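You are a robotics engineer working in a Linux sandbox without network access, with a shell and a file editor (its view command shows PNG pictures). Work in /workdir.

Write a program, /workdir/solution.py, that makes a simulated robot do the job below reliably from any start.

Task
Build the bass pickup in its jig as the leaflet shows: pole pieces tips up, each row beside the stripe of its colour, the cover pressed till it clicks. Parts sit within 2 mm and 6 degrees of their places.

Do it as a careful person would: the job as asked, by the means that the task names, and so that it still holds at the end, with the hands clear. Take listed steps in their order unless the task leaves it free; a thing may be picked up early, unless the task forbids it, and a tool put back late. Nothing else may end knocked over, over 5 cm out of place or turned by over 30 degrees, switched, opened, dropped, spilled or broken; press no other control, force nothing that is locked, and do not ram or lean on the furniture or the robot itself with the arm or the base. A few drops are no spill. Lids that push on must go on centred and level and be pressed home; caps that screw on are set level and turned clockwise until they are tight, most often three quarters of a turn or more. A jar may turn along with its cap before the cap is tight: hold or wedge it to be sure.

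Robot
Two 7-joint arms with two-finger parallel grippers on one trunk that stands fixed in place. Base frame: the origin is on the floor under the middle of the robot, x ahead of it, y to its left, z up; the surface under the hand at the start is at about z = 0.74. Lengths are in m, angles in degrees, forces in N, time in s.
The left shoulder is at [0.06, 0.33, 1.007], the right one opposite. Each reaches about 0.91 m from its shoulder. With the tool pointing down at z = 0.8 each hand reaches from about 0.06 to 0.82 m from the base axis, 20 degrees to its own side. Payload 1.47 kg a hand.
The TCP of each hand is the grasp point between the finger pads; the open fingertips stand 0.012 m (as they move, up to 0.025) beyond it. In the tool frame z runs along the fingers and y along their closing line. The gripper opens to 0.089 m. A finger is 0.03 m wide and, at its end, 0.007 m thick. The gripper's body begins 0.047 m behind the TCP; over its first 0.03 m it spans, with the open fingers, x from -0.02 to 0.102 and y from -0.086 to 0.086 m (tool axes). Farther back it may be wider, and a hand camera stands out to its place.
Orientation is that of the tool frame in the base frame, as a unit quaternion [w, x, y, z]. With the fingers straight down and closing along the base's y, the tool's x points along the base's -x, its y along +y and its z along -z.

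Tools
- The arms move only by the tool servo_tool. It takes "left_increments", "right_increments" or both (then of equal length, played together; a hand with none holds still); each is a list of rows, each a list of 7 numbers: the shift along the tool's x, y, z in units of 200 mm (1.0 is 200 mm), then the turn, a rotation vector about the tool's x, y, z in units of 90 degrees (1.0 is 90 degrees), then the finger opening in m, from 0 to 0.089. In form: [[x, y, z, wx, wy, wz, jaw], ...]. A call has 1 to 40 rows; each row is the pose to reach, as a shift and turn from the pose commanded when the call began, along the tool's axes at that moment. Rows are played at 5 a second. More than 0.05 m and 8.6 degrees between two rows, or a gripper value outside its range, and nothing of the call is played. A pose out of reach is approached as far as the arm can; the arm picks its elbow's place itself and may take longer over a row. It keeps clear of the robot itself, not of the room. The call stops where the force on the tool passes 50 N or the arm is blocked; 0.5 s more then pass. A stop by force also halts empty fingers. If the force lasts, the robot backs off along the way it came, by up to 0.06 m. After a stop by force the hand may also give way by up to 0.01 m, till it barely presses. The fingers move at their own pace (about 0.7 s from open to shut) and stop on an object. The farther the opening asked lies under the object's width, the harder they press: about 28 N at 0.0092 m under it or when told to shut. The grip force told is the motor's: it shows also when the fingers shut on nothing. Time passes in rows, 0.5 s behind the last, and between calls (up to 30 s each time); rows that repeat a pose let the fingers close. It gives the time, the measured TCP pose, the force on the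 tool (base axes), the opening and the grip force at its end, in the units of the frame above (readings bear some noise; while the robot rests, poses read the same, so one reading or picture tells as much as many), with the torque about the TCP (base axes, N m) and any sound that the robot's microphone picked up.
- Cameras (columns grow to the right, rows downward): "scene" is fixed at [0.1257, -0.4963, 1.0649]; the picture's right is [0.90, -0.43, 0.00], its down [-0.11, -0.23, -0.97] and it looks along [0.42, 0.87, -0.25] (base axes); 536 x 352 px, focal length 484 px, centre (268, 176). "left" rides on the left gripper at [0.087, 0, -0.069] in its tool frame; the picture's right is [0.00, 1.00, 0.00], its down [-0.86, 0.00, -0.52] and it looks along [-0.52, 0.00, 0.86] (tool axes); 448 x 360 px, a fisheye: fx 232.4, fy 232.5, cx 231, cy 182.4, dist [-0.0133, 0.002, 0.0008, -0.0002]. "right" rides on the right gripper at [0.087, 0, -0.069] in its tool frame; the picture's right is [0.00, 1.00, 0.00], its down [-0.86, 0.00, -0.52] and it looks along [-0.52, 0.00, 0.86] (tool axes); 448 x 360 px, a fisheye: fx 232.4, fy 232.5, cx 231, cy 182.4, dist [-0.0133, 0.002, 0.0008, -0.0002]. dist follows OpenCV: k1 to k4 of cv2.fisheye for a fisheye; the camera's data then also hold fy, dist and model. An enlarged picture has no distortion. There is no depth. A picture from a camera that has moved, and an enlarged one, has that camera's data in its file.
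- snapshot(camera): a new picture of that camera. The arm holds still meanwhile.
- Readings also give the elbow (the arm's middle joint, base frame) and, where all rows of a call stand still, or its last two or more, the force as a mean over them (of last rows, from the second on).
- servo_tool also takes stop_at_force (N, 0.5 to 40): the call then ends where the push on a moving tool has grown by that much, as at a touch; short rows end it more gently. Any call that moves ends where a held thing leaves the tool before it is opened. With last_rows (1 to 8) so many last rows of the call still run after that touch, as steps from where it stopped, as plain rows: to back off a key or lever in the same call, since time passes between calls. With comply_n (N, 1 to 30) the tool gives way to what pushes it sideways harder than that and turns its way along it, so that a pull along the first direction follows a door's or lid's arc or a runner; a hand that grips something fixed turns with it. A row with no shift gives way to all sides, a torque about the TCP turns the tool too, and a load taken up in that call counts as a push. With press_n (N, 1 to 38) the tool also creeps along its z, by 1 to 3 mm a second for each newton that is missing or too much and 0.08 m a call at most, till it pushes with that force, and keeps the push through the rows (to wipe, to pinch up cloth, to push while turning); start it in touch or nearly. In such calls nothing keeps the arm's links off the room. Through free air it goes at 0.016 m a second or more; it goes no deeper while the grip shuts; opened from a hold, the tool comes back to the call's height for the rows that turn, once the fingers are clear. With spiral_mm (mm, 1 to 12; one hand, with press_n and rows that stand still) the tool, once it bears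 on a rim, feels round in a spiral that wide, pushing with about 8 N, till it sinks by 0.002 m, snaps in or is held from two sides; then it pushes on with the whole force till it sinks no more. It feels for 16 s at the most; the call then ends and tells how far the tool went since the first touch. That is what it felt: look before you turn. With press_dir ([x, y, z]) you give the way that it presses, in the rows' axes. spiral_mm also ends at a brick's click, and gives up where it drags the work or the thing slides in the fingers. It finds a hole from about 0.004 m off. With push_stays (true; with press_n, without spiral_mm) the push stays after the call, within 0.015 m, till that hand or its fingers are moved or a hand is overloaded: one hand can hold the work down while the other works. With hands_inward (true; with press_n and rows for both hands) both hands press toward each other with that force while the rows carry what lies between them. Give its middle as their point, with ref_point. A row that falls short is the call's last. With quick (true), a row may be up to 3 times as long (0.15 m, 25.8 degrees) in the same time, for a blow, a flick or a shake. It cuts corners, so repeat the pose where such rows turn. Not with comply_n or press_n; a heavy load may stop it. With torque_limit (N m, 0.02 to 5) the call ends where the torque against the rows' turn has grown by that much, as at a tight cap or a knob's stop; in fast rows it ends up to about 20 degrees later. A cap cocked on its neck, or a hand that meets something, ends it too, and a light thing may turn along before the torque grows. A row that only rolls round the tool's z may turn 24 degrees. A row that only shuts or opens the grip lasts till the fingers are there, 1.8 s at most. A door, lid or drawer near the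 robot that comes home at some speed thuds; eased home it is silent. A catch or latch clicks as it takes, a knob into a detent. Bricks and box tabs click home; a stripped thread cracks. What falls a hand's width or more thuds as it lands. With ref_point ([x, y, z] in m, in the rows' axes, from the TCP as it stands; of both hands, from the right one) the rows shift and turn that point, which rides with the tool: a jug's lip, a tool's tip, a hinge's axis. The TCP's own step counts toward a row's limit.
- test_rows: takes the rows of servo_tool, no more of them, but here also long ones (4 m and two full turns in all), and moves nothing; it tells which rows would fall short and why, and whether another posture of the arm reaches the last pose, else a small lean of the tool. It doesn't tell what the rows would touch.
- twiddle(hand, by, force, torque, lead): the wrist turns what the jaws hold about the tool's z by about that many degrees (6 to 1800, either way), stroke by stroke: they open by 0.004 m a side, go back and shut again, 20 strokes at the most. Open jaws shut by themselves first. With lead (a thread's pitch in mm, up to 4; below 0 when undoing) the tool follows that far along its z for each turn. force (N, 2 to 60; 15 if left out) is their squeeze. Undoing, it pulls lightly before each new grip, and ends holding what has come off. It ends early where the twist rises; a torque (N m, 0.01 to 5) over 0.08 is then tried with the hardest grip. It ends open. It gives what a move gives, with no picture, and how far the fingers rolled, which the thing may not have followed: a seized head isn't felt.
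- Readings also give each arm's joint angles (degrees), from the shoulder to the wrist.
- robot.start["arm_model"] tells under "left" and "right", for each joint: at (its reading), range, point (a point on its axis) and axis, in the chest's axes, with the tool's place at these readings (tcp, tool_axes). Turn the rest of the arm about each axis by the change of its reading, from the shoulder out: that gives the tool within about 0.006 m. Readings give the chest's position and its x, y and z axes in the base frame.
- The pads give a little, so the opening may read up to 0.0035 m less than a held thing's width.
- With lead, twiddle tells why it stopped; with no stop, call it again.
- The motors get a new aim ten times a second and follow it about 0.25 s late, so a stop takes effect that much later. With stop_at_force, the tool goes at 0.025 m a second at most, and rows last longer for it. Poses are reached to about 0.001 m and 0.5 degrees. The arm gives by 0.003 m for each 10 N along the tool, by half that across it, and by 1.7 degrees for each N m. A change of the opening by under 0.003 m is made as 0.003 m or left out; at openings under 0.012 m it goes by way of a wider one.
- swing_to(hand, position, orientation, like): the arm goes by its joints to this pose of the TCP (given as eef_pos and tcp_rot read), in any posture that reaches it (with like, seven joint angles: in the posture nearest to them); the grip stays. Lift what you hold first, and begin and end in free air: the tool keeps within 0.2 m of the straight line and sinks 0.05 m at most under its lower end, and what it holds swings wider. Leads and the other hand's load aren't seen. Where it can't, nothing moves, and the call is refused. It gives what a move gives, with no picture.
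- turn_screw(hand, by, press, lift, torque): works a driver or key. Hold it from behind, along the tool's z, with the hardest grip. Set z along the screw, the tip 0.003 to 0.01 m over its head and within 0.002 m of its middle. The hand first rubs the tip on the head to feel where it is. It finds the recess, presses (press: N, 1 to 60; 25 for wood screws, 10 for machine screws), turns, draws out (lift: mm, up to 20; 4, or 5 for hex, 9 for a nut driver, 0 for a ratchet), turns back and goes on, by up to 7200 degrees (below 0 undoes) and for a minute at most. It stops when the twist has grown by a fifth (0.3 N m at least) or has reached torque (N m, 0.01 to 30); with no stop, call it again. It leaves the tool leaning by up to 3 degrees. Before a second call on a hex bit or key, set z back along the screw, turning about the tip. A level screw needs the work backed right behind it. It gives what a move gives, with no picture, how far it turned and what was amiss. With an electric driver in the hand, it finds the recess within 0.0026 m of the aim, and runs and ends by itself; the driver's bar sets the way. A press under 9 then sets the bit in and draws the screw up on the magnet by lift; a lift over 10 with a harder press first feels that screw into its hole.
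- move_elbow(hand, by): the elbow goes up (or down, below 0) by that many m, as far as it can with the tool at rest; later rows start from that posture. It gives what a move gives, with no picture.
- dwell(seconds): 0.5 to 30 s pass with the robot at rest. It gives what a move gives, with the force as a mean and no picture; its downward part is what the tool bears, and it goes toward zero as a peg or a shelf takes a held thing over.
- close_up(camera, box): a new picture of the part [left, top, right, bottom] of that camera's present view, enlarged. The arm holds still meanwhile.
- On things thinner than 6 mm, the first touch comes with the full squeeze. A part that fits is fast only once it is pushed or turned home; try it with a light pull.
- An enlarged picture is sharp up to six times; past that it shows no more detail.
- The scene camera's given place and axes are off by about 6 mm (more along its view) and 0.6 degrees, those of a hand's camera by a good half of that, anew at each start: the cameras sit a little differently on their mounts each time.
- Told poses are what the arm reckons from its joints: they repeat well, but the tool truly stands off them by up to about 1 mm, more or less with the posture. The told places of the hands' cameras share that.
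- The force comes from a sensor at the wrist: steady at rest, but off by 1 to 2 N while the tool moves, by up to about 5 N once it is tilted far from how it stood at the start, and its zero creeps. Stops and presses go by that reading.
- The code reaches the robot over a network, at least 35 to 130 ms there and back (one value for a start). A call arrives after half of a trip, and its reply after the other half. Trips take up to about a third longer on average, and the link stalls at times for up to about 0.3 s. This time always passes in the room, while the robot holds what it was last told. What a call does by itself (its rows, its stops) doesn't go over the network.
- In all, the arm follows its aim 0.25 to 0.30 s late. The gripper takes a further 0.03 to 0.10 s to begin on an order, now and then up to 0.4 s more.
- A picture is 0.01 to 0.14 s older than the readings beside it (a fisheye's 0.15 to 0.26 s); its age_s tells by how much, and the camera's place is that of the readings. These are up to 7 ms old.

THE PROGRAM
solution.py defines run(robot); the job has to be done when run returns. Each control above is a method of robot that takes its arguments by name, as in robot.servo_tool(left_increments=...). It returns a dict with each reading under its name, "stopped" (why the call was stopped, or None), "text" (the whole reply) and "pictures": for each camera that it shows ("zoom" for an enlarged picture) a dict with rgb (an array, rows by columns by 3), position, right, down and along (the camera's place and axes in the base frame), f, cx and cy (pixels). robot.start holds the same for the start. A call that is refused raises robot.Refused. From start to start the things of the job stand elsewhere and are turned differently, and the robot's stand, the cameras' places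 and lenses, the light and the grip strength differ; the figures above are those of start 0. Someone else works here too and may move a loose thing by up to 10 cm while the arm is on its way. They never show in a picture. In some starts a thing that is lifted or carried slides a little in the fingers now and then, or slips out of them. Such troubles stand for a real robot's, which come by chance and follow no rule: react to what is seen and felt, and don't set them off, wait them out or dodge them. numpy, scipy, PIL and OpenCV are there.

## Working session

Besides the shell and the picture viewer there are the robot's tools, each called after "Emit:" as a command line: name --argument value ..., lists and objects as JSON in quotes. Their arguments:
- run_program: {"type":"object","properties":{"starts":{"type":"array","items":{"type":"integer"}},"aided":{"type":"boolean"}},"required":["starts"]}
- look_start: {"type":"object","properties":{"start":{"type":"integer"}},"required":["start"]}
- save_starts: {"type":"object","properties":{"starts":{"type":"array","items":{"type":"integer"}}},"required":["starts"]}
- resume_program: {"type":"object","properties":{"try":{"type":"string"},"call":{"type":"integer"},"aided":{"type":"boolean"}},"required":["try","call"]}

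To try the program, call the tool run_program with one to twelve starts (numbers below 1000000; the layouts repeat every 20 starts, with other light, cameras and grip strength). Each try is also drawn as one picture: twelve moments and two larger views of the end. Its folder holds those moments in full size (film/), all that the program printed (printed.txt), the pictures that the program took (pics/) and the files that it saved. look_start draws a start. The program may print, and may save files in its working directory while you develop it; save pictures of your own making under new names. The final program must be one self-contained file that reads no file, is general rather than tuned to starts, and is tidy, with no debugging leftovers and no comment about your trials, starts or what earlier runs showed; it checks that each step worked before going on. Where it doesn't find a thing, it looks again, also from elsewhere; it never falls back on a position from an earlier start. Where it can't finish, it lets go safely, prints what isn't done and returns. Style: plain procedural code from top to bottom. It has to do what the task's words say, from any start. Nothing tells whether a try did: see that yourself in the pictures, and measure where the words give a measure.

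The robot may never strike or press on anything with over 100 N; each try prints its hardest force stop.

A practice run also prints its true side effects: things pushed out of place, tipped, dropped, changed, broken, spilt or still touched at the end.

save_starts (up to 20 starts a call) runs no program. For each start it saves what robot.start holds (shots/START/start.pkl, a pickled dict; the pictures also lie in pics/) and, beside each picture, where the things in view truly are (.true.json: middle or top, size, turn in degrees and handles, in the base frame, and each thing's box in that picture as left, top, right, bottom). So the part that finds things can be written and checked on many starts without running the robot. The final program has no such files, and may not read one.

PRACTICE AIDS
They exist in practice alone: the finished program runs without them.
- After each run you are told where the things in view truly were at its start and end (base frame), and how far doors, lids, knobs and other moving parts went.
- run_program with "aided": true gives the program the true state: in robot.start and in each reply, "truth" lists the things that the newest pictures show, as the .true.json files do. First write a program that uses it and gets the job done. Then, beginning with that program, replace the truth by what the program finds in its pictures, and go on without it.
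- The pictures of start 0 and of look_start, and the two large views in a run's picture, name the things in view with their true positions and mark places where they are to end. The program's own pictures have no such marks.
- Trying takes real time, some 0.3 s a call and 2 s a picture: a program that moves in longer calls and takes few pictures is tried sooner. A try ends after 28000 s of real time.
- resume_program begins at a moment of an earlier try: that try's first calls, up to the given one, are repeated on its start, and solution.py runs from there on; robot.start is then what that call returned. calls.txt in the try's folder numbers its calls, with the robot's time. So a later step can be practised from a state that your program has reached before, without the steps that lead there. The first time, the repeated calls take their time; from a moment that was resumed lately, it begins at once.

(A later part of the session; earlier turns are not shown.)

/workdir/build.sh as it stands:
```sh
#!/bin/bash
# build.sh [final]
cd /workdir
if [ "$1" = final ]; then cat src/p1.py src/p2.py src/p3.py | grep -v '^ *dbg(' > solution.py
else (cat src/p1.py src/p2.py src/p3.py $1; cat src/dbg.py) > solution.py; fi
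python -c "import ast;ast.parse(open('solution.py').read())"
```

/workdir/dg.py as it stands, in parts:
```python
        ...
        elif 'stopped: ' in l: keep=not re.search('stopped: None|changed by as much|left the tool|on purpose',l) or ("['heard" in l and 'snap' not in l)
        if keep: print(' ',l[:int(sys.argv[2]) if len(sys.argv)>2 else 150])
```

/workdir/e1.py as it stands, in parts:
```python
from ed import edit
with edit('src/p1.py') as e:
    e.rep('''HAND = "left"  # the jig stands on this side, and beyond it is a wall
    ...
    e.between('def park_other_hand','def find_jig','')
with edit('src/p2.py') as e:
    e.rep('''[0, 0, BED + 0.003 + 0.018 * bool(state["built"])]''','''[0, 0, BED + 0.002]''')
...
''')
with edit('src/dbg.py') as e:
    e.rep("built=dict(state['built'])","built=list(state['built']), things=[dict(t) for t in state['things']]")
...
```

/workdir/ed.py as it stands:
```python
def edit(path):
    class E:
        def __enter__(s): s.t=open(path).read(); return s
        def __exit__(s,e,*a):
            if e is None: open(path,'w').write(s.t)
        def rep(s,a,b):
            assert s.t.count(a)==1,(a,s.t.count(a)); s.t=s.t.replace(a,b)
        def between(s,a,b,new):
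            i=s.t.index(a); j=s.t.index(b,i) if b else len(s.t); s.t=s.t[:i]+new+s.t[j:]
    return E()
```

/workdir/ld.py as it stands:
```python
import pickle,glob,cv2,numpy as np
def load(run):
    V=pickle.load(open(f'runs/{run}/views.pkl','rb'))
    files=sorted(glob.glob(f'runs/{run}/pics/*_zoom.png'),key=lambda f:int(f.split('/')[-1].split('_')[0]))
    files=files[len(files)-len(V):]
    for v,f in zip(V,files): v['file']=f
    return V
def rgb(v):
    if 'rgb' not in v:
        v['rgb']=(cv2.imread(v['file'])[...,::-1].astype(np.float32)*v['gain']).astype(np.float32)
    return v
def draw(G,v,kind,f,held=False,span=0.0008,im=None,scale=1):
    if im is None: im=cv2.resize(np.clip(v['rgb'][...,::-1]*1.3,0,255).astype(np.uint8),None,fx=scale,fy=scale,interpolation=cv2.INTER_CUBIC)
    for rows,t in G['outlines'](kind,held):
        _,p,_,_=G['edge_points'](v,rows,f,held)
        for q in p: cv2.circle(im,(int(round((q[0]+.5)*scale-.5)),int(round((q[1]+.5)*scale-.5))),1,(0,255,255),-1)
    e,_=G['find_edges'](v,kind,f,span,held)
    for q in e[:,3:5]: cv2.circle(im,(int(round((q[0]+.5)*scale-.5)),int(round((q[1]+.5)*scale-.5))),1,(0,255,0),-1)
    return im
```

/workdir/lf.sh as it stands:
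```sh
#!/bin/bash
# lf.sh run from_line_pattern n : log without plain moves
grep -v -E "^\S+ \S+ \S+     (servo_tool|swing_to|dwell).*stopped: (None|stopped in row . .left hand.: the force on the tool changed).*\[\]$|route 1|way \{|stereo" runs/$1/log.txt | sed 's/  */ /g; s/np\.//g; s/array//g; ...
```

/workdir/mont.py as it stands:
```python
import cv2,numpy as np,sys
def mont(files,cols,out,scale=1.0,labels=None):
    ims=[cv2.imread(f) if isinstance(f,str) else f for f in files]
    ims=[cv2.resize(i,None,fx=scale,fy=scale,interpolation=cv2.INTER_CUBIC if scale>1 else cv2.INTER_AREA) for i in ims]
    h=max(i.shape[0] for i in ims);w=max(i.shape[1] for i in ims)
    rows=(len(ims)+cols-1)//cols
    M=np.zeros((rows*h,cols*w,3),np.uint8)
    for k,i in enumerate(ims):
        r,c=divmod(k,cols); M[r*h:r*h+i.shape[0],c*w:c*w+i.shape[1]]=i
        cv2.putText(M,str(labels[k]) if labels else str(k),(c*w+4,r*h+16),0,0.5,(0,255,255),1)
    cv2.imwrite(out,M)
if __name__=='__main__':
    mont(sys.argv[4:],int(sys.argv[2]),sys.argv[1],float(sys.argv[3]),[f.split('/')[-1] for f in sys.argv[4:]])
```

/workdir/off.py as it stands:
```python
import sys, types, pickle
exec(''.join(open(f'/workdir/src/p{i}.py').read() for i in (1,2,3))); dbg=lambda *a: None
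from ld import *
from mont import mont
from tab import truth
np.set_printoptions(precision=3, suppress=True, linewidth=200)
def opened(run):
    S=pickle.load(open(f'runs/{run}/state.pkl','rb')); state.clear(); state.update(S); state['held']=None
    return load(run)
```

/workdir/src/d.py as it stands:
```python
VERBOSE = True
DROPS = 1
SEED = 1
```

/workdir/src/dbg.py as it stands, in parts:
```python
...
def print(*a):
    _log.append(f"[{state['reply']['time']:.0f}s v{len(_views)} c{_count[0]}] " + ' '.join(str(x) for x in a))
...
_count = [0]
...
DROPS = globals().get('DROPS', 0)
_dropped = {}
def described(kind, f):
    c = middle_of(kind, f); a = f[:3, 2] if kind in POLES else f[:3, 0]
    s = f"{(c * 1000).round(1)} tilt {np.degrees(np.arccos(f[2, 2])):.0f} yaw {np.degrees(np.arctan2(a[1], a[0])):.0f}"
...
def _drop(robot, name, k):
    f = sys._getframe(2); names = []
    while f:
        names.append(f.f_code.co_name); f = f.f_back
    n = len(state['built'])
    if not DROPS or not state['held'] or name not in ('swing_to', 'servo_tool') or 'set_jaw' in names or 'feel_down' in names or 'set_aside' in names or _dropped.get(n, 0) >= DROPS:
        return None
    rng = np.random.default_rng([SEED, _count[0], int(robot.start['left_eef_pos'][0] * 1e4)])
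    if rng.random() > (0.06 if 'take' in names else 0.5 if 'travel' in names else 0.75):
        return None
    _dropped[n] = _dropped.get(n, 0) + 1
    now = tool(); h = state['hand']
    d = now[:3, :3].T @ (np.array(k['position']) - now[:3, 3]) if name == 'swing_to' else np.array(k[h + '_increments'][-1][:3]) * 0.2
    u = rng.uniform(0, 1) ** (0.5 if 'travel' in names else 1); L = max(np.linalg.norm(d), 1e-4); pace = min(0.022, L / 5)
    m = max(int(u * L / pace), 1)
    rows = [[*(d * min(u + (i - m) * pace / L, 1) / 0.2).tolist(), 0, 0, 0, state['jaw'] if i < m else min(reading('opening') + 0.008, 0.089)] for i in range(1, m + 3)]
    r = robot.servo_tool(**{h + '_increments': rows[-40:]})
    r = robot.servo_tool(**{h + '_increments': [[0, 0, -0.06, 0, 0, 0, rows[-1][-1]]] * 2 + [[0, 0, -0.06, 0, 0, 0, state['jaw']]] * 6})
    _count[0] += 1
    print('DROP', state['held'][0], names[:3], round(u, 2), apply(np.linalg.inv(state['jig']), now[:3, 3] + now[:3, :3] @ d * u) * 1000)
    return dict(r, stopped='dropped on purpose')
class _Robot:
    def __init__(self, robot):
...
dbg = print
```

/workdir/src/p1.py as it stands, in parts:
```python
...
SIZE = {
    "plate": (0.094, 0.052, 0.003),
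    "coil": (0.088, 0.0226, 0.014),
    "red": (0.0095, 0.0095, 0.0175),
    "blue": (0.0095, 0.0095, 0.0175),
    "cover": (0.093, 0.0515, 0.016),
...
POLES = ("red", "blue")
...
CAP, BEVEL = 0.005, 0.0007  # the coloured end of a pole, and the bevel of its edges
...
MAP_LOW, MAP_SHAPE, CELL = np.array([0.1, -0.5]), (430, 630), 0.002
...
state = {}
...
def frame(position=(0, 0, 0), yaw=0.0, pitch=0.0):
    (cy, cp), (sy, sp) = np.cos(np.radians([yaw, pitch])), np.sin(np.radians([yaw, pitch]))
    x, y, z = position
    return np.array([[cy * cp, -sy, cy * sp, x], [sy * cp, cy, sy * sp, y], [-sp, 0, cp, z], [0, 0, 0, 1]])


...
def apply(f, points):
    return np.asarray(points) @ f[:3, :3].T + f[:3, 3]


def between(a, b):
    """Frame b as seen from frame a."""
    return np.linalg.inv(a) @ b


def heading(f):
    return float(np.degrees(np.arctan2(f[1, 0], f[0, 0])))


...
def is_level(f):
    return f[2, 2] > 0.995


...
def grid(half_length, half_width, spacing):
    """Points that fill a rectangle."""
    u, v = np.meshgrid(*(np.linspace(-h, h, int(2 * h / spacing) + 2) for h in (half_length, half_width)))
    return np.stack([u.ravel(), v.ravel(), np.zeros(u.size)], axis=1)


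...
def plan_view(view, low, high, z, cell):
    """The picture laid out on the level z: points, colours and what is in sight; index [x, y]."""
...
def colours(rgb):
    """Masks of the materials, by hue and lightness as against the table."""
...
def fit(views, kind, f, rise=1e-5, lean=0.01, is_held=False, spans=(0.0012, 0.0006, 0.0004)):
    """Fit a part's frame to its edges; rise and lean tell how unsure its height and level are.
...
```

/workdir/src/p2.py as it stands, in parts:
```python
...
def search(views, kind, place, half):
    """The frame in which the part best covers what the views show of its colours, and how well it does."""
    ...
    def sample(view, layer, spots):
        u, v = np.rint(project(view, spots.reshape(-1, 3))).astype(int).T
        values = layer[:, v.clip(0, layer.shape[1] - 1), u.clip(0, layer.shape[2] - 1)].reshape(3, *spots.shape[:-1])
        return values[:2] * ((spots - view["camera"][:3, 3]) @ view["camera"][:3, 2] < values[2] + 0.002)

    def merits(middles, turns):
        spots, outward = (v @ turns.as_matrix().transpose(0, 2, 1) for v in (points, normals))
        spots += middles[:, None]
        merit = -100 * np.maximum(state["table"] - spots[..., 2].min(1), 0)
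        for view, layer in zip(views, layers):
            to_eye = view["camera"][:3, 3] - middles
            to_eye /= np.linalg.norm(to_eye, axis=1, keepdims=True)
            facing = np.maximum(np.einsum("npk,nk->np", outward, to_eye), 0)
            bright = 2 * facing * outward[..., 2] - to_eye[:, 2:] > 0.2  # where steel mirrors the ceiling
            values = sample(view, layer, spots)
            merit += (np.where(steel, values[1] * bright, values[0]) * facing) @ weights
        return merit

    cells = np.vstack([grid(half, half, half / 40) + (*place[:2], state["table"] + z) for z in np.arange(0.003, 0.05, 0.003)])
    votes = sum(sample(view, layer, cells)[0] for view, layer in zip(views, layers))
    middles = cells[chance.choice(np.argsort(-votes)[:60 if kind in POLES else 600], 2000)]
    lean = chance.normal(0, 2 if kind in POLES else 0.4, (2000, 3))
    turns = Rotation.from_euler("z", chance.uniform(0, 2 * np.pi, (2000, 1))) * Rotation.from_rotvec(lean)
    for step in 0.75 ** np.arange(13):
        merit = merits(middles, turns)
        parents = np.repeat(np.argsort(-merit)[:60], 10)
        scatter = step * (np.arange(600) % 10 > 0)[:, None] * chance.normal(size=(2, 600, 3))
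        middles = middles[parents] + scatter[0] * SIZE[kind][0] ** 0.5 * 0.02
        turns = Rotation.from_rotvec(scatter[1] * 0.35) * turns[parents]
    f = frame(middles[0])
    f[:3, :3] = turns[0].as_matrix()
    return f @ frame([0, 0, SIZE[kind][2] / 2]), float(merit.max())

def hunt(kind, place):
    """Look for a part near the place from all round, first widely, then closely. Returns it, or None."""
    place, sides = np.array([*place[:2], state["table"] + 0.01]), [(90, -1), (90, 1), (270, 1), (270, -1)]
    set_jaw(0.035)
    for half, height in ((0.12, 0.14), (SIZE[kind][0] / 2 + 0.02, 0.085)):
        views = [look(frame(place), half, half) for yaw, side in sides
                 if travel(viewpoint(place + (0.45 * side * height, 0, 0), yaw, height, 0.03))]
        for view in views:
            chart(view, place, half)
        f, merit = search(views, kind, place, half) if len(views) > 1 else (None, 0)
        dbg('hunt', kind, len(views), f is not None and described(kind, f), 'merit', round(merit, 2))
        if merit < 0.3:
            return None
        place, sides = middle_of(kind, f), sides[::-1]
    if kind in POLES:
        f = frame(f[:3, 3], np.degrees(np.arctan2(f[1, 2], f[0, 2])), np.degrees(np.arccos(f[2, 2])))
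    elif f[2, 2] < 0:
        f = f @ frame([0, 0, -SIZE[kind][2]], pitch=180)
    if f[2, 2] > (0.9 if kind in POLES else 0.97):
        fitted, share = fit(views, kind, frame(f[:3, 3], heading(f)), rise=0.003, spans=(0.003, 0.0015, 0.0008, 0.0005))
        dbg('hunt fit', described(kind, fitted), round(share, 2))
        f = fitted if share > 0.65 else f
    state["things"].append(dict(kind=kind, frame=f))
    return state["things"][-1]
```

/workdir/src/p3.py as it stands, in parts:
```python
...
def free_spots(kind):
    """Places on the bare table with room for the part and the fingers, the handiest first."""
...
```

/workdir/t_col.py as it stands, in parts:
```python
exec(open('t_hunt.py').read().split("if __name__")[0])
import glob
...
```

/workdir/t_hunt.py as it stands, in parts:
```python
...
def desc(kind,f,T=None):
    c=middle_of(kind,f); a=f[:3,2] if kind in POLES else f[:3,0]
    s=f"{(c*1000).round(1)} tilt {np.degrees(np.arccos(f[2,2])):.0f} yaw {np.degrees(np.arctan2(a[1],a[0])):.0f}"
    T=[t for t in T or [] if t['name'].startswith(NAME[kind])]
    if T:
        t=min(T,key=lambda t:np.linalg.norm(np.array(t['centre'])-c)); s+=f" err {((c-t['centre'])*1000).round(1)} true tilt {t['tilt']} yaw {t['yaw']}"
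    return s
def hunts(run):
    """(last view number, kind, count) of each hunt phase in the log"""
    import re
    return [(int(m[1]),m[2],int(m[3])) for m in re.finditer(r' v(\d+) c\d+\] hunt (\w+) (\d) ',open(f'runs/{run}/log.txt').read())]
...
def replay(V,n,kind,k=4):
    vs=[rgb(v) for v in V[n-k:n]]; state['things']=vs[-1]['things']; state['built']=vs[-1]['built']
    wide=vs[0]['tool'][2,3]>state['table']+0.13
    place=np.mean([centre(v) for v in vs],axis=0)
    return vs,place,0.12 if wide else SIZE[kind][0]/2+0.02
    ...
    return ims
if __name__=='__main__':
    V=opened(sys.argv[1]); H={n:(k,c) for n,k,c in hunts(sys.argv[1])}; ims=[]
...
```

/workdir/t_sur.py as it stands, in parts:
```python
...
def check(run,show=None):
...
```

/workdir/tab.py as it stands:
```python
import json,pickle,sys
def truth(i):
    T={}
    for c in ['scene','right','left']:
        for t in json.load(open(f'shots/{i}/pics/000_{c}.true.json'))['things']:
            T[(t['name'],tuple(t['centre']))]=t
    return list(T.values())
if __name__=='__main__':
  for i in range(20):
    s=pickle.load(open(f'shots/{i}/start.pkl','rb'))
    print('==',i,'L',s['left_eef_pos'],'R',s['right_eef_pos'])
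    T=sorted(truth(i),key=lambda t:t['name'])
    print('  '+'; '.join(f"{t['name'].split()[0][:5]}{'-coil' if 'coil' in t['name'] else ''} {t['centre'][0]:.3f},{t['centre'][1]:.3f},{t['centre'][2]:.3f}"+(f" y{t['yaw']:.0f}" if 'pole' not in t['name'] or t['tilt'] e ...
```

View /workdir/tmp/m.png

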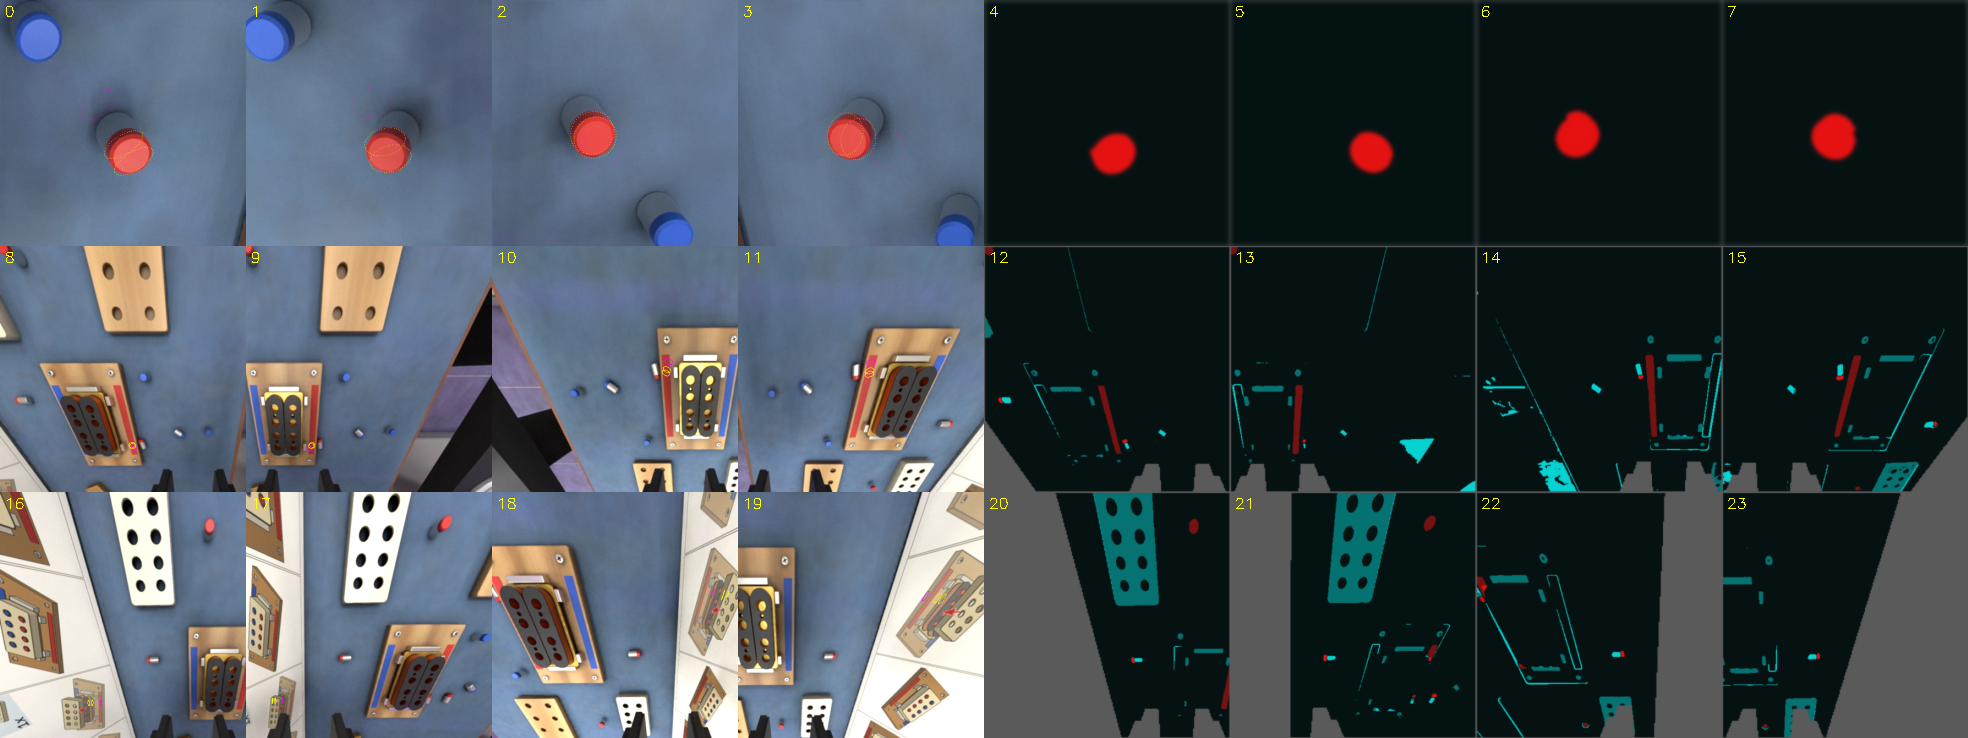

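```bash
cd /workdir && python - <<'E'
from ed import edit
with edit('src/p2.py') as e:
    e.rep('''            to_eye /= np.linalg.norm(to_eye, axis=1, keepdims=True)
''','''            distance = np.linalg.norm(to_eye, axis=1)
            to_eye /= distance[:, None]
''')
    e.rep('''            merit += (np.where(steel, values[1] * bright, values[0]) * facing) @ weights
''','''            scale = (np.linalg.norm(view["camera"][:3, 3] - place) / distance) ** 2
            merit += (np.where(steel, values[1] * bright, values[0]) * facing) @ weights * scale
''')
    e.between('    cells = np.vstack([grid(half','    for step in 0.75','''    cells = np.vstack([grid(half, half, half / 50) + (*place[:2], state["table"] + z)
                       for z in np.arange(0.004, 0.05, 0.003)])
    votes = sum(np.maximum(sample(view, layer, cells)[0], 0) ** 2 for view, layer in zip(views, layers))
    seeds = cells[chance.choice(np.argsort(-votes)[:30 if kind in POLES else 1000], 2000)]
    lean = chance.normal(0, 2 if kind in POLES else 0.4, (2000, 3))
    turns = Rotation.from_euler("z", chance.uniform(0, 2 * np.pi, (2000, 1))) * Rotation.from_rotvec(lean)
    middles = seeds - turns.apply(points[~steel].mean(0))
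''')
    e.between('''    if kind in POLES:
        f = frame(f[:3, 3], np.degrees(np.arctan2(f[1, 2]''','    state["things"].append(dict(kind=kind, frame=f))','''    f = refined(views, kind, f)
    dbg('hunt fit', described(kind, f))
''')
    e.rep('def hunt(kind, place):','''def refined(views, kind, f):
    """The searched frame, right side up, and fitted to the part's edges if they can be made out."""
    if kind in POLES:
        f = frame(f[:3, 3], np.degrees(np.arctan2(f[1, 2], f[0, 2])), np.degrees(np.arccos(f[2, 2])))
        start, lean, enough = frame(apply(f, [0, 0, -CAP / 2]) + (0, 0, CAP / 2)), 0.01, 0.8
    else:
        f = f @ frame([0, 0, -SIZE[kind][2]], pitch=180) if f[2, 2] < 0 else f
        start, lean, enough = f, 5, 0.5
    if f[2, 2] > 0.55:
        fitted, share = fit(views, kind, start, rise=0.004, lean=lean, spans=(0.004, 0.002, 0.001, 0.0006))
        dbg('hunt share', round(share, 2))
        f = fitted if share > enough else f
    return frame(f[:3, 3], heading(f)) if is_level(f) else f


def hunt(kind, place):''')
with edit('src/p1.py') as e:
    e.rep('return f[2, 2] > 0.995','return f[2, 2] > 0.998')
with edit('src/dbg.py') as e:
    e.rep("            _count[0] += 1\n            if name == 'close_up'","            _count[0] += 1\n            if DROPS and _count[0] - _first.setdefault(len(state['built']), _count[0]) > 260:\n                raise SystemExit('too many calls')\n            if name == 'close_up'")
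    e.rep("_dropped = {}\n","_dropped = {}\n_first = {}\n")
E
cat > t_all.py <<'E'
exec(open('t_hunt.py').read().split("if __name__")[0])
note=[]; dbg=lambda *a: note.append(a[-1])
V=opened(sys.argv[1]); H=hunts(sys.argv[1]); only=list(map(int,sys.argv[2:]))
for n,kind,c in H:
    if only and n not in only: continue
    vs,place,half=replay(V,n,kind,c); f,m=search(vs,kind,place,half); s=f"{n} {kind} {'W' if half>0.1 else 'C'} {desc(kind,f,vs[-1]['truth'])} m {m:.2f}"
    if half<0.1: note.clear(); g=refined(vs,kind,f); s+=f" | {desc(kind,g,vs[-1]['truth'])[20:]} {np.round(note,2)}"
    print(s,flush=True)
    for v in vs: del v['rgb']
E
python t_all.py 027_start2 21 25 38 42 50 54 62 70 78 186 192 196 217 222 231 236; python dg.py 027 170 | tail -28
```

```text
21 plate W [580.6 337.3 751.2] tilt 2 yaw -67 err [-0.4  0.3 -5.8] true tilt 0 yaw -68.0 m 0.85
25 plate C [581.  337.3 752.1] tilt 1 yaw 113 err [-0.   0.3 -4.9] true tilt 0 yaw -68.0 m 0.86 | tilt 0 yaw 113 err [-0.4  0.3 -2.8] true tilt 0 yaw -68.0 [0.93]
38 coil W [610.9 171.3 749.8] tilt 4 yaw 73 err [-0.1  1.3  2.8] true tilt 0 yaw -106.0 m 0.67
42 coil C [610.8 170.  748. ] tilt 3 yaw -106 err [-0.2 -0.   1. ] true tilt 0 yaw -106.0 m 0.70 | tilt 0 yaw -106 err [-0.3  0.3  1. ] true tilt 0 yaw -106.0 [0.77]
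50 red W [342.5  64.9 750.2] tilt 30 yaw -129 err [1.5 1.9 1.2] true tilt 0 yaw 124.0 m 0.69
54 red C [339.1  66.4 751.4] tilt 39 yaw -70 err [-1.9  3.4  2.4] true tilt 0 yaw 124.0 m 0.88 | tilt 0 yaw 0 err [-0.3 -0.4  0.4] true tilt 0 yaw 124.0 [0.99]
62 red C [439.5 158.5 751.1] tilt 39 yaw -72 err [-1.5  3.5  2.1] true tilt 0 yaw -66.0 m 0.89 | tilt 0 yaw -0 err [-0.1 -0.3  0.4] true tilt 0 yaw -66.0 [0.88]
70 red C [432.6 218.9 750.9] tilt 38 yaw -69 err [-1.4  3.9  1.9] true tilt 0 yaw 78.0 m 0.89 | tilt 38 yaw -69 err [-1.4  3.9  1.9] true tilt 0 yaw 78.0 [0.79]
78 red C [434.7 150.7 751. ] tilt 37 yaw -62 err [-2.3  3.7  2. ] true tilt 0 yaw 114.0 m 0.89 | tilt 37 yaw -62 err [-2.3  3.7  2. ] true tilt 0 yaw 114.0 [0.69]
186 red W [470.7 208.4 747.6] tilt 107 yaw -73 err [-1.3  1.4  2.6] true tilt 90 yaw -168.0 m 0.46
192 red W [427.9 -42.3 756.6] tilt 39 yaw -46 err [-2.1  2.7  2.6] true tilt 0 yaw -90.0 m 0.62
196 red C [431.6 -41.7 756.5] tilt 40 yaw -112 err [1.6 3.3 2.5] true tilt 0 yaw -90.0 m 0.76 | tilt 40 yaw -112 err [1.6 3.3 2.5] true tilt 0 yaw -90.0 [0.72]
217 red W [435.8 209.7 746.2] tilt 95 yaw -90 err [-0.2  0.7  1.2] true tilt 90 yaw -178.0 m 0.69
222 red W [632.1 135.4 746.2] tilt 94 yaw 3 err [-0.9  0.4  1.2] true tilt 90 yaw -87.0 m 0.71
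231 red W [471.4 210.7 746.7] tilt 102 yaw -80 err [-0.6  0.7  1.7] true tilt 90 yaw -170.0 m 0.55
236 red W [435.8 209.3 746.5] tilt 97 yaw -88 err [-0.2  0.3  1.5] true tilt 90 yaw -178.0 m 0.68
  [1642s v237 c1114] not sighted red [0.4695 0.2026 0.7578]
  [1661s v241 c1127] hunt red 4 [485.5 219.3 749.7] tilt 44 yaw -88 TRUE err [13.5 9.3 4.7] tilt 90 yaw -170.0 merit 0.18
  [1670s v242 c1131] not sighted red [0.4382 0.2012 0.7578]
  [1688s v246 c1144] hunt red 4 [490.2 197.6 749.6] tilt 46 yaw -170 TRUE err [ 18.2 -12.4 4.6] tilt 90 yaw -170.0 merit 0.18
  [1698s v247 c1148] not sighted red [0.4708 0.1994 0.7578]
  [1717s v251 c1161] hunt red 4 [481.5 206. 749.8] tilt 40 yaw 3 TRUE err [ 9.5 -4. 4.8] tilt 90 yaw -170.0 merit 0.19
  [1726s v252 c1165] not sighted red [0.4374 0.2008 0.7578]
  [1744s v256 c1178] hunt red 4 [481.4 207.2 749.9] tilt 37 yaw 7 TRUE err [ 9.4 -2.8 4.9] tilt 90 yaw -170.0 merit 0.18
  [1754s v257 c1182] not sighted red [0.4698 0.2028 0.7578]
  [1772s v261 c1195] hunt red 4 [486.1 135.8 749.4] tilt 50 yaw 90 TRUE err [-30.9 -5.2 -22.6] tilt 0 yaw -93.0 merit 0.19
  [1781s v262 c1199] not sighted red [0.4381 0.2013 0.7578]
  [1799s v266 c1212] hunt red 4 [488.5 212. 749.5] tilt 45 yaw -131 TRUE err [16.5 2. 4.5] tilt 90 yaw -170.0 merit 0.18
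  [1810s v267 c1216] not sighted red [0.4705 0.1991 0.7578]
  [1828s v271 c1229] hunt red 4 [490.1 211.2 749.6] tilt 44 yaw -177 TRUE err [18.1 1.2 4.6] tilt 90 yaw -170.0 merit 0.19
  [1837s v272 c1233] not sighted red [0.4386 0.2013 0.7578]
  [1855s v276 c1246] hunt red 4 [489.8 208.8 749.6] tilt 46 yaw 168 TRUE err [17.8 -1.2 4.6] tilt 90 yaw -170.0 merit 0.19
  [1865s v277 c1250] not sighted red [0.4705 0.1991 0.7578]
  [1883s v281 c1263] hunt red 4 [481.4 214. 749.8] tilt 40 yaw -4 TRUE err [9.4 4. 4.8] tilt 90 yaw -170.0 merit 0.2
  [1892s v282 c1267] not sighted red [0.4392 0.1979 0.7578]
  [1910s v286 c1280] hunt red 4 [488.7 207.3 749.6] tilt 45 yaw -140 TRUE err [16.7 -2.7 4.6] tilt 90 yaw -170.0 merit 0.19
  [1920s v287 c1284] not sighted red [0.4708 0.1993 0.7578]
  [1939s v291 c1297] hunt red 4 [489.9 210.3 749.7] tilt 44 yaw -177 TRUE err [17.9 0.3 4.7] tilt 90 yaw -170.0 merit 0.19
  [1948s v292 c1301] not sighted red [0.4389 0.1988 0.7578]
  [1966s v296 c1314] hunt red 4 [481.2 203.9 749.9] tilt 36 yaw 1 TRUE err [ 9.2 -6.1 4.9] tilt 90 yaw -170.0 merit 0.19
  [1976s v297 c1318] not sighted red [0.47 0.2025 0.7578]
  [1994s v301 c1331] hunt red 4 [490. 211.2 749.6] tilt 43 yaw 175 TRUE err [18. 1.2 4.6] tilt 90 yaw -170.0 merit 0.19
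  [1994s v301 c1331] Not done: no red part could be found and taken.
  [1998s v301 c1332] real 2551 views 301
```

```bash
cd /workdir && python - <<'E'
exec(open('t_hunt.py').read().split("if __name__")[0])
V=opened('027_start2'); ims=[]
for n in (70,78,196,86,94):
    vs,place,half=replay(V,n,'red'); f,m=search(vs,'red',place,half)
    start=frame(apply(f,[0,0,-CAP/2])+(0,0,CAP/2))
    g,sh=fit(vs,'red',start,rise=0.004,spans=(0.004,0.002,0.001,0.0006))
    each=[fit([v],'red',g,spans=(0.001,0.0006)) for v in vs]
    print(n,desc('red',start,vs[-1]['truth']),'|',desc('red',g,vs[-1]['truth']),round(sh,2),[(np.round((e[0]-g)[:2,3]*1000,1),round(e[1],2)) for e in each])
    if n in(78,196): ims+=[draw(globals(),v,'red',g)[130:330,130:330] for v in vs]
mont(ims,8,'tmp/m.png',1.2)
E
```

```text
70 [434.  215.2 749.5] tilt 0 yaw 0 err [-0.   0.2  0.5] true tilt 0 yaw 78.0 | [434.3 215.2 749.4] tilt 0 yaw -174 err [0.3 0.2 0.4] true tilt 0 yaw 78.0 0.79 [(array([-0.5,  0.5]), 1.0), (array([-0.,  0.]), 0.98), (array([ 0.1, -0.2]), 0.98), (array([0. , 0.1]), 0.97)]
78 [436.5 147.4 749.7] tilt 0 yaw 0 err [-0.5  0.4  0.7] true tilt 0 yaw 114.0 | [436.6 147.5 749.8] tilt 0 yaw -27 err [-0.4  0.5  0.8] true tilt 0 yaw 114.0 0.69 [(array([-0.2,  0.4]), 0.98), (array([-0.1,  0. ]), 0.98), (array([ 0.2, -0.6]), 0.97), (array([ 0.1, -0. ]), 0.97)]
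196 [430.1 -45.4 755.1] tilt 0 yaw 0 err [ 0.1 -0.4  1.1] true tilt 0 yaw -90.0 | [430.4 -45.2 754.8] tilt 0 yaw -32 err [ 0.4 -0.2  0.8] true tilt 0 yaw -90.0 0.72 [(array([-0.3,  0.3]), 1.0), (array([-0., -0.]), 0.98), (array([ 0.4, -0.4]), 0.98), (array([0., 0.]), 0.98)]
86 [434.2 210.  749.5] tilt 0 yaw 0 err [ 0.2 -0.   0.5] true tilt 0 yaw -101.0 | [434.2 210.1 749.6] tilt 0 yaw 112 err [0.2 0.1 0.6] true tilt 0 yaw -101.0 0.76 [(array([-0.3,  0.7]), 1.0), (array([-0.1,  0. ]), 0.98), (array([ 0.2, -0.3]), 0.97), (array([0., 0.]), 0.97)]
94 [434.9 148.4 749.4] tilt 0 yaw 0 err [-0.1 -0.6  0.4] true tilt 0 yaw 26.0 | [434.8 148.5 748.8] tilt 0 yaw -14 err [-0.2 -0.5 -0.2] true tilt 0 yaw 26.0 0.86 [(array([0. , 0.1]), 0.97), (array([ 0.1, -0.1]), 0.98), (array([-0.1, -0.1]), 0.97), (array([-0. ,  0.4]), 0.98)]
```

View /workdir/tmp/m.png

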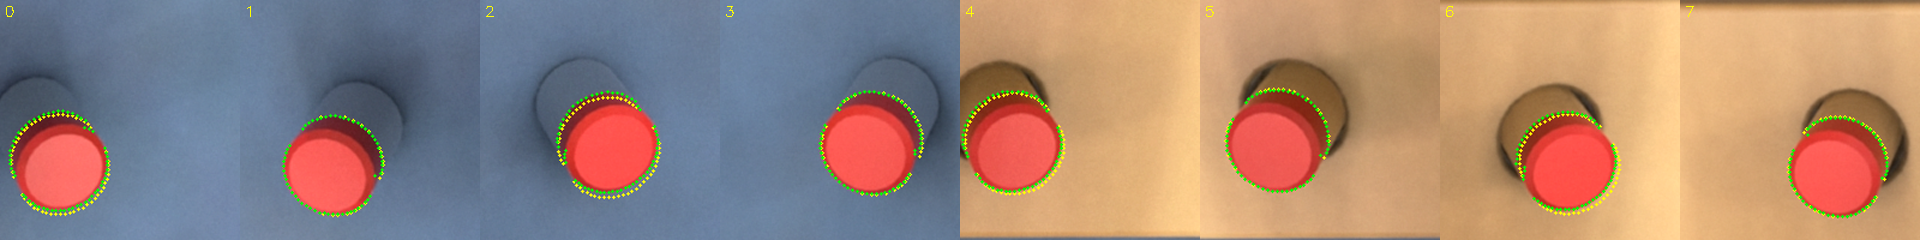

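```bash
cd /workdir && python - <<'E'
from ed import edit
with edit('src/p2.py') as e:
    e.rep('''        fitted, share = fit(views, kind, start, rise=0.004, lean=lean, spans=(0.004, 0.002, 0.001, 0.0006))
''','''        fitted = fit(views, kind, start, rise=0.004, lean=lean, spans=(0.004, 0.002, 0.001))[0]
        share = np.median([fit([view], kind, fitted, spans=(0.001, 0.0006))[1] for view in views])
''')
    e.rep("0.01, 0.8\n","0.01, 0.85\n")
with edit('dg.py') as e:
    e.rep("        if keep: print(' ',l[:","        if ' hunt ' in l and ' fit ' not in l and ' share ' not in l and num('merit')>0.4: keep=False\n        if 'LOST' in l and last and 'DROP' in last or 'hunt share' in l: keep=False\n        l=re.sub(r'(\\.\\d)\\d{3,}',r'\\1',l) if 'DROP' in l else re.sub(r'(\\.\\d\\d\\d)\\d+',r'\\1',l); l=re.sub(r\"\\['[^]]*, '(\\w+)'\\]\",r'\\1',l); last=l if keep else last\n        if keep: print(' ',l[:")
    e.rep("out=[]","last=''")
E
./build.sh src/d.py
```

```text
(no output)
```

Emit:
run_program --starts '[3,6]' --aided true

```text
start 3: the program ran to its end; ended at 247 s after 186 calls; force stops 0; side effects: pu coil1 is still touched; picture: runs/028_start3/film.png
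truly, at the start (base frame, m): brass base plate middle [0.619, 0.348, 0.757], turned -119.0 degrees; pickup coil middle [0.415, 0.409, 0.747], turned -119.0 degrees; pickup coil middle [0.452, 0.158, 0.747], turned 20.0 degrees; red-tipped pole piece middle [0.446, 0.104, 0.749], turned -7.0 degrees; blue-tipped pole piece middle [0.48, 0.015, 0.754], turned -90.0 degrees; blue-tipped pole piece middle [0.579, -0.097, 0.749], turned 152.0 degrees; red-tipped pole piece middle [0.417, 0.021, 0.749], turned 1.0 degrees; blue-tipped pole piece middle [0.516, 0.045, 0.754], turned -90.0 degrees; red-tipped pole piece middle [0.406, 0.057, 0.749], turned -48.0 degrees; red-tipped pole piece middle [0.567, -0.045, 0.749], turned -27.0 degrees; blue-tipped pole piece middle [0.43, -0.131, 0.749], turned -167.0 degrees; eight-hole pickup cover middle [0.648, -0.007, 0.748], turned -60.0 degrees; magnet block middle [0.498, 0.0, 0.745], turned -90.0 degrees; white power lead middle [0.466, -0.21, 0.742]; white power plug middle [0.577, -0.186, 0.745], turned 90.0 degrees; white power plug middle [0.577, -0.234, 0.745], turned 90.0 degrees
truly, at the end (base frame, m): brass base plate middle [0.578, 0.169, 0.765], turned -90.0 degrees; pickup coil middle [0.337, 0.277, 1.032], turned -136.0 degrees; pickup coil middle [0.452, 0.158, 0.747], turned 20.0 degrees; red-tipped pole piece middle [0.446, 0.104, 0.749], turned -7.0 degrees; blue-tipped pole piece middle [0.48, 0.015, 0.754], turned -90.0 degrees; blue-tipped pole piece middle [0.579, -0.097, 0.749], turned 152.0 degrees; red-tipped pole piece middle [0.417, 0.021, 0.749], turned 1.0 degrees; blue-tipped pole piece middle [0.516, 0.045, 0.754], turned -90.0 degrees; red-tipped pole piece middle [0.406, 0.057, 0.749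], turned -48.0 degrees; red-tipped pole piece middle [0.567, -0.045, 0.749], turned -27.0 degrees; blue-tipped pole piece middle [0.43, -0.131, 0.749], turned -167.0 degrees; eight-hole pickup cover middle [0.648, -0.007, 0.748], turned -60.0 degrees; yellow patch lead middle [0.456, -0.32, 0.743]; white power lead middle [0.466, -0.21, 0.742]; yellow patch plug middle [0.567, -0.344, 0.747], turned 90.0 degrees; yellow patch plug middle [0.567, -0.296, 0.747], turned 90.0 degrees

start 6: the program crashed; ended at 492 s after 372 calls; force stops 0; side effects: none; picture: runs/028_start6/film.png
truly, at the start (base frame, m): brass base plate middle [0.658, 0.403, 0.757], turned -82.0 degrees; pickup coil middle [0.408, 0.296, 0.747], turned 174.0 degrees; pickup coil middle [0.57, 0.394, 0.747], turned 105.0 degrees; red-tipped pole piece middle [0.476, 0.184, 0.749], turned 97.0 degrees; blue-tipped pole piece middle [0.525, 0.121, 0.749], turned -152.0 degrees; blue-tipped pole piece middle [0.577, 0.1, 0.749], turned 122.0 degrees; red-tipped pole piece middle [0.643, -0.024, 0.749], turned 135.0 degrees; blue-tipped pole piece middle [0.495, 0.248, 0.749], turned 30.0 degrees; red-tipped pole piece middle [0.512, 0.218, 0.749], turned 9.0 degrees; red-tipped pole piece middle [0.508, 0.031, 0.754], turned -89.0 degrees; blue-tipped pole piece middle [0.414, 0.161, 0.749], turned 84.0 degrees; eight-hole pickup cover middle [0.651, 0.075, 0.748], turned -76.0 degrees; white power lead middle [0.466, -0.16, 0.742]; white power plug middle [0.577, -0.136, 0.745], turned 90.0 degrees; magnet block middle [0.49, 0.046, 0.745], turned -89.0 degrees; white power plug middle [0.577, -0.184, 0.745], turned 90.0 degrees
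truly, at the end (base frame, m): brass base plate middle [0.578, 0.22, 0.765], turned -90.0 degrees; pickup coil middle [0.408, 0.296, 0.747], turned 174.0 degrees; pickup coil middle [0.567, 0.22, 0.77], turned 90.0 degrees; red-tipped pole piece middle [0.476, 0.184, 0.749], turned 97.0 degrees; blue-tipped pole piece middle [0.525, 0.121, 0.749], turned -152.0 degrees; blue-tipped pole piece middle [0.577, 0.1, 0.749], turned 122.0 degrees; red-tipped pole piece middle [0.643, -0.024, 0.749], turned 135.0 degrees; blue-tipped pole piece middle [0.495, 0.248, 0.749], turned 30.0 degrees; red-tipped pole piece middle [0.512, 0.218, 0.749], turned 9.0 degrees; red-tipped pole piece middle [0.508, 0.031, 0.754], turned -89.0 degrees; blue-tipped pole piece middle [0.414, 0.161, 0.749], turned 84.0 degrees; eight-hole pickup cover middle [0.651, 0.075, 0.748], turned -76.0 degrees; yellow patch lead middle [0.456, -0.27, 0.743]; magnet block middle [0.49, 0.046, 0.745], turned -89.0 degrees; yellow patch plug middle [0.567, -0.294, 0.747], turned 90.0 degrees; white power plug middle [0.577, -0.355, 0.745], turned 90.0 degrees
too many calls
```

```bash
cd /workdir; python dg.py 028 150 | head -120
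```

```text
== 028_start3
  [66s v17 c56] DROP plate put_in 0.83 [-35.6 9.9 71.4]
  [77s v18 c62] inspect plate [0. 0. 0.] 0.0 share 0.0
  [111s v26 c87] hunt fit [587.4 238. 760.4] tilt 21 yaw -111 TRUE err [ 0.4 -1. -2.6] tilt 20 yaw -111.0
  [129s v26 c98] set aside plate [0.518 0.372 0.740] pitch -19 False dz -0.536
  [152s v29 c117] held plate 0.003 change [ 0.308 -0.036 -0.933] [ 0.292 -0.672 0.208] share 0.93
  [180s v32 c141] DROP coil put_in 0.81 [-45.0 -36.0 91.4]
  [191s v33 c147] inspect coil [-0.299 -0.177 0. ] 0.43 share 0.41
  [196s v33 c151] coil felt -8.1
  [231s v41 c177] hunt fit [521.3 225.5 758. ] tilt 18 yaw 41 TRUE err [0.3 0.5 1. ] tilt 163 yaw -139.0
  [244s v41 c185] Not done: no free spot was found for the coil part.
  [247s v41 c186] real 316 views 41
== 028_start6
  [75s v18 c60] DROP plate put_in 0.59 [-0.1 -0.2 34.6]
  [108s v22 c87] DROP coil put_in 0.37 [ -0.0 -12.1 81.812 ]
  [157s v36 c129] hunt coil 4 [522.6 92. 795.8] tilt 55 yaw -76 TRUE err [ -44.4 -128. 25.8] tilt 0 yaw 90.0 merit 0.0
  [193s v44 c153] hunt fit [286.7 251.5 823.7] tilt 51 yaw -83 TRUE err [-121.3 -44.5 76.7] tilt 0 yaw 174.0
  [202s v44 c158] LOST coil 0.003 [0.286 0.251 0.841]
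  [235s v52 c185] hunt fit [190.2 239.5 822. ] tilt 48 yaw 70 TRUE err [-217.8 -56.5 75. ] tilt 0 yaw 174.0
  [246s v52 c191] LOST coil 0.003 [0.186 0.225 0.839]
  [263s v56 c206] REFUSED swing_to {'position': ([0.141, 0.184, 0.915]), 'like': ([ 163.892, 110.004, -137.12 , 165.006, 47.941, 120.571, 85.664])} it f
  [266s v56 c207] REFUSED swing_to {'position': ([0.141, 0.184, 0.915]), 'like': ([ 163.892, 110.004, -137.12 , 165.006, 47.941, 120.571, 85.664])} it f
  [268s v56 c208] REFUSED swing_to {'position': ([0.141, 0.184, 0.915]), 'like': ([ 163.892, 110.004, -137.12 , 165.006, 47.941, 120.571, 85.664])} it f
  [270s v56 c209] REFUSED swing_to {'position': ([0.141, 0.184, 0.915]), 'like': ([ 163.892, 110.004, -137.12 , 165.006, 47.941, 120.571, 85.664])} it f
  [272s v56 c211] REFUSED swing_to {'position': ([0.141, 0.184, 0.915]), 'like': ([ 163.892, 110.004, -137.12 , 165.006, 47.941, 120.571, 85.664])} it f
  [272s v56 c211] NO ROUTE [ 0.140 0.184 0.914 270. 0. ]
  [284s v59 c220] hunt fit [163.6 164.4 818.2] tilt 37 yaw -151 TRUE err [-244.4 -131.6 71.2] tilt 0 yaw 174.0
  [295s v59 c226] LOST coil 0.012 [0.168 0.166 0.829]
  [330s v67 c253] hunt fit [127.1 112.3 819.5] tilt 21 yaw -108 TRUE err [-280.9 -183.7 72.5] tilt 0 yaw 174.0
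  [330s v67 c253] NO GRASP coil [0.124 0.112 0.826 ]
  [340s v67 c255] REFUSED swing_to {'position': ([0.116, 0.079, 0.905]), 'like': ([-11.574, -61.913, 75.589, 129.358, 59.497, 82.608, -33.971])} it foun
  [342s v67 c256] REFUSED swing_to {'position': ([0.116, 0.079, 0.905]), 'like': ([-11.574, -61.913, 75.589, 129.358, 59.497, 82.608, -33.971])} it foun
  [345s v67 c257] REFUSED swing_to {'position': ([0.116, 0.079, 0.905]), 'like': ([-11.574, -61.913, 75.589, 129.358, 59.497, 82.608, -33.971])} it foun
  [349s v67 c258] REFUSED swing_to {'position': ([0.116, 0.079, 0.905]), 'like': ([-11.574, -61.913, 75.589, 129.358, 59.497, 82.608, -33.971])} it foun
  [354s v67 c260] REFUSED swing_to {'position': ([0.116, 0.079, 0.905]), 'like': ([-11.574, -61.913, 75.589, 129.358, 59.497, 82.608, -33.971])} it foun
  [354s v67 c260] NO ROUTE [ 0.116 0.079 0.904 -108.544 0. ]
  [388s v79 c290] hunt coil 4 [512.6 105.9 800.9] tilt 64 yaw -48 TRUE err [ -54.4 -114.1 30.9] tilt 0 yaw 90.0 merit 0.0
  [424s v87 c314] hunt fit [292.3 287.3 820. ] tilt 43 yaw -107 TRUE err [-115.7 -8.7 73. ] tilt 0 yaw 174.0
  [433s v87 c319] LOST coil 0.012 [0.292 0.287 0.830]
  [467s v95 c346] hunt fit [205.4 284.8 829.6] tilt 23 yaw -109 TRUE err [-202.6 -11.2 82.6] tilt 0 yaw 174.0
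  [477s v95 c351] LOST coil 0.012 [0.211 0.303 0.842 ]
  [491s v97 c362] real 679 views 97
```

```bash
cd /workdir && grep -h "things" runs/028_start6/log.txt | cut -c1-400; python - <<'E'
exec(open('t_sur.py').read().split("if __name__")[0])
ims=[]
def crop(v,c,half=0.04,kind='blue',z=0.016):
    p,r,seen=plan_view(v,c[:2]-half,c[:2]+half,state['table']+z,half/110)
    m=colours(r)[kind]&seen
    im=np.clip(r[...,::-1],0,255).astype(np.uint8); o=im.copy(); o[m]=(0,255,255); o[~seen]//=2
    return np.hstack([im,o])
V,idx,mids=check('028_start6')
for n in (idx[0],idx[2],idx[4]): ims.append(crop(rgb(V[n]),np.array([0.408,0.296]),0.08,'coil',0.014))
ims.append(cv2.resize(cv2.imread(V[38]['file']),(220,220)))
V=opened('028_start3')
ims+=[np.hstack([cv2.resize(cv2.imread(V[n]['file']),(220,220)) for n in p]) for p in ((32,37),(38,39),(40,40))]
mont(ims,4,'tmp/m.png')
E
./lf.sh 028_start3 | tail -12 | cut -c1-260
```

```text
[52s v15 c43] things plate [0.6583 0.4026 0.7561] 1.00; red [0.4765 0.1835 0.7583] 1.00; red [0.5132 0.218  0.7583] 1.00; blue [0.4953 0.2476 0.7583] 1.00; red [0.5089 0.031  0.7638] 1.00; blue [0.5779 0.1004 0.7583] 1.00; coil [0.5703 0.3939 0.7546] 0.97; cover [0.6522 0.0747 0.7558] 0.90; blue [0.525  0.1212 0.7583] 0.87; red [ 0.6438 -0.0235  0.7583] 0.80; blue [0.4136 0.1606 0.7583] 0.68
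028_start6 pl:1/1 co:MISS[0.408 0.296] co:1/1/.8/.7 re:1/.7 bl:.7/.6/.9/.7 bl:1/.7 re:.8/.7 bl:1/.6/.6 re:1/1/.6/.8 re:1/1 bl:.7/.6 co:.9/.9 FALSE []
[186s v32 c142] off plan [ 52. 25. -38. 111. 20. 50. -86.] [ 23. 14. -30. -1. 22. 11. -44.]
[186s v32 c142] LOST coil 0.0125 [0.5632 0.1779 0.8578]
[191s v33 c147] inspect coil [-0.2993 -0.1772 0. ] 0.43 share 0.41
[196s v33 c151] coil felt -8.1
[215s v37 c165] hunt coil 4 [521.1 226.1 755.4] tilt 10 yaw 41 TRUE err [ 0.1 1.1 -1.6] tilt 163 yaw -139.0 merit 0.8
[231s v41 c177] hunt coil 4 [521.4 226.4 755.7] tilt 11 yaw 41 TRUE err [ 0.4 1.4 -1.3] tilt 163 yaw -139.0 merit 0.83
[231s v41 c177] hunt share 0.79
[231s v41 c177] hunt fit [521.3 225.5 758. ] tilt 18 yaw 41 TRUE err [0.3 0.5 1. ] tilt 163 yaw -139.0
[231s v41 c177] way stance [ 0.5448 0.246 0.7883 38.3135 0. ] least 0.0226 width 0.0292 opening 0.0372 square 0.0 cost 0.0058 sink 0.003 gap 0.0238 merit -0.0008
[241s v41 c183] gripped 0.024 28.2 dz -3.253029369183258
[244s v41 c185] Not done: no free spot was found for the coil part.
[247s v41 c186] real 316 views 41
```

View /workdir/tmp/m.png

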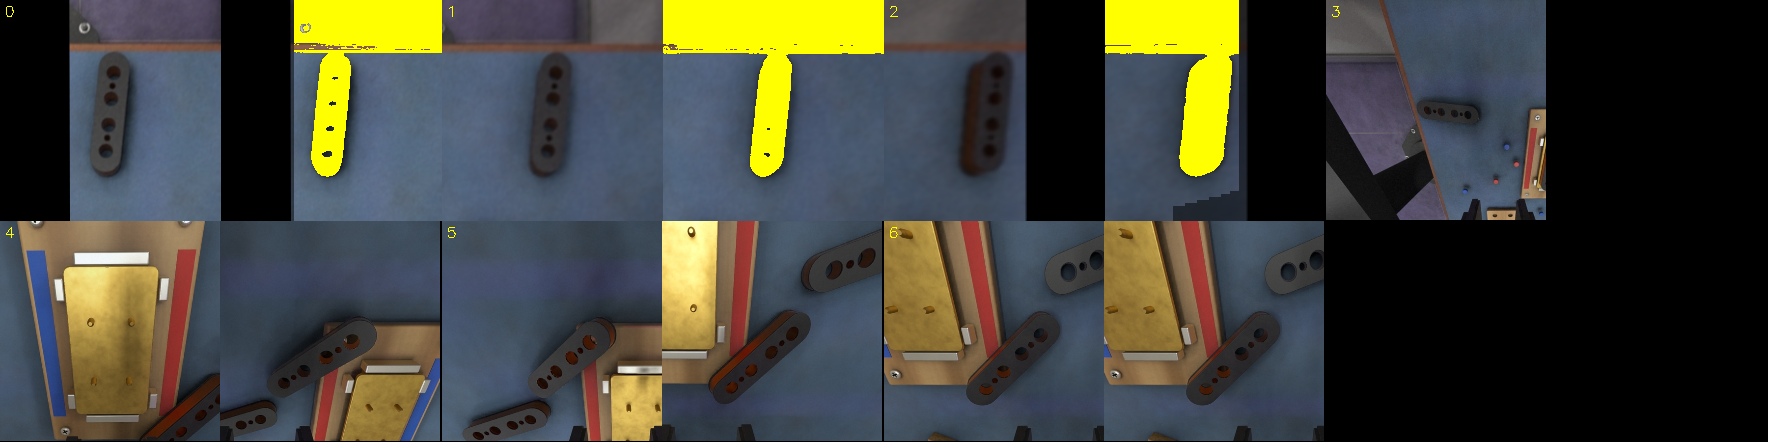

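```bash
cd /workdir && python - <<'E'
exec(open('off.py').read())
ims=[]
for r in ('028_start3','028_start6','025_start19','025_start1'):
    V=opened(r); state.setdefault('leads',[])
    m=state['map']; im=np.zeros((*MAP_SHAPE,3),np.uint8); im[m['table']]=(150,100,60); im[m['wood']]=(60,130,200); im[m['white']]=(255,255,255)
    S=list(free_spots('coil')); print(r,len(S),state['wall'])
    for s in S: cv2.circle(im,tuple(int(x) for x in ((s[:2]-MAP_LOW)/CELL)[::-1]),2,(0,255,0),-1)
    ims.append(im[::-1,::-1][:,60:560])
mont(ims,4,'tmp/m.png',0.9)
E
for k in plate coil red blue cover; do echo $k $(grep -h " inspect $k" runs/02[0-5]*/log.txt | awk '{print $NF}' | sort -n | head -8); done
```

```text
028_start3 13 0.49
028_start6 61 0.538
025_start19 33 0.488
025_start1 60 0.488
plate 0.76 0.78 0.83 0.85 0.86 0.87 0.93 0.95
coil 0.78 0.85 0.86 0.87 0.89 0.89 0.93 0.93
red 0.6 0.63 0.63 0.7 0.72 0.73 0.78 0.8
blue 0.55 0.57 0.58 0.62 0.62 0.63 0.63 0.63
cover 0.47 0.67 0.85 0.88 0.89 0.91
```

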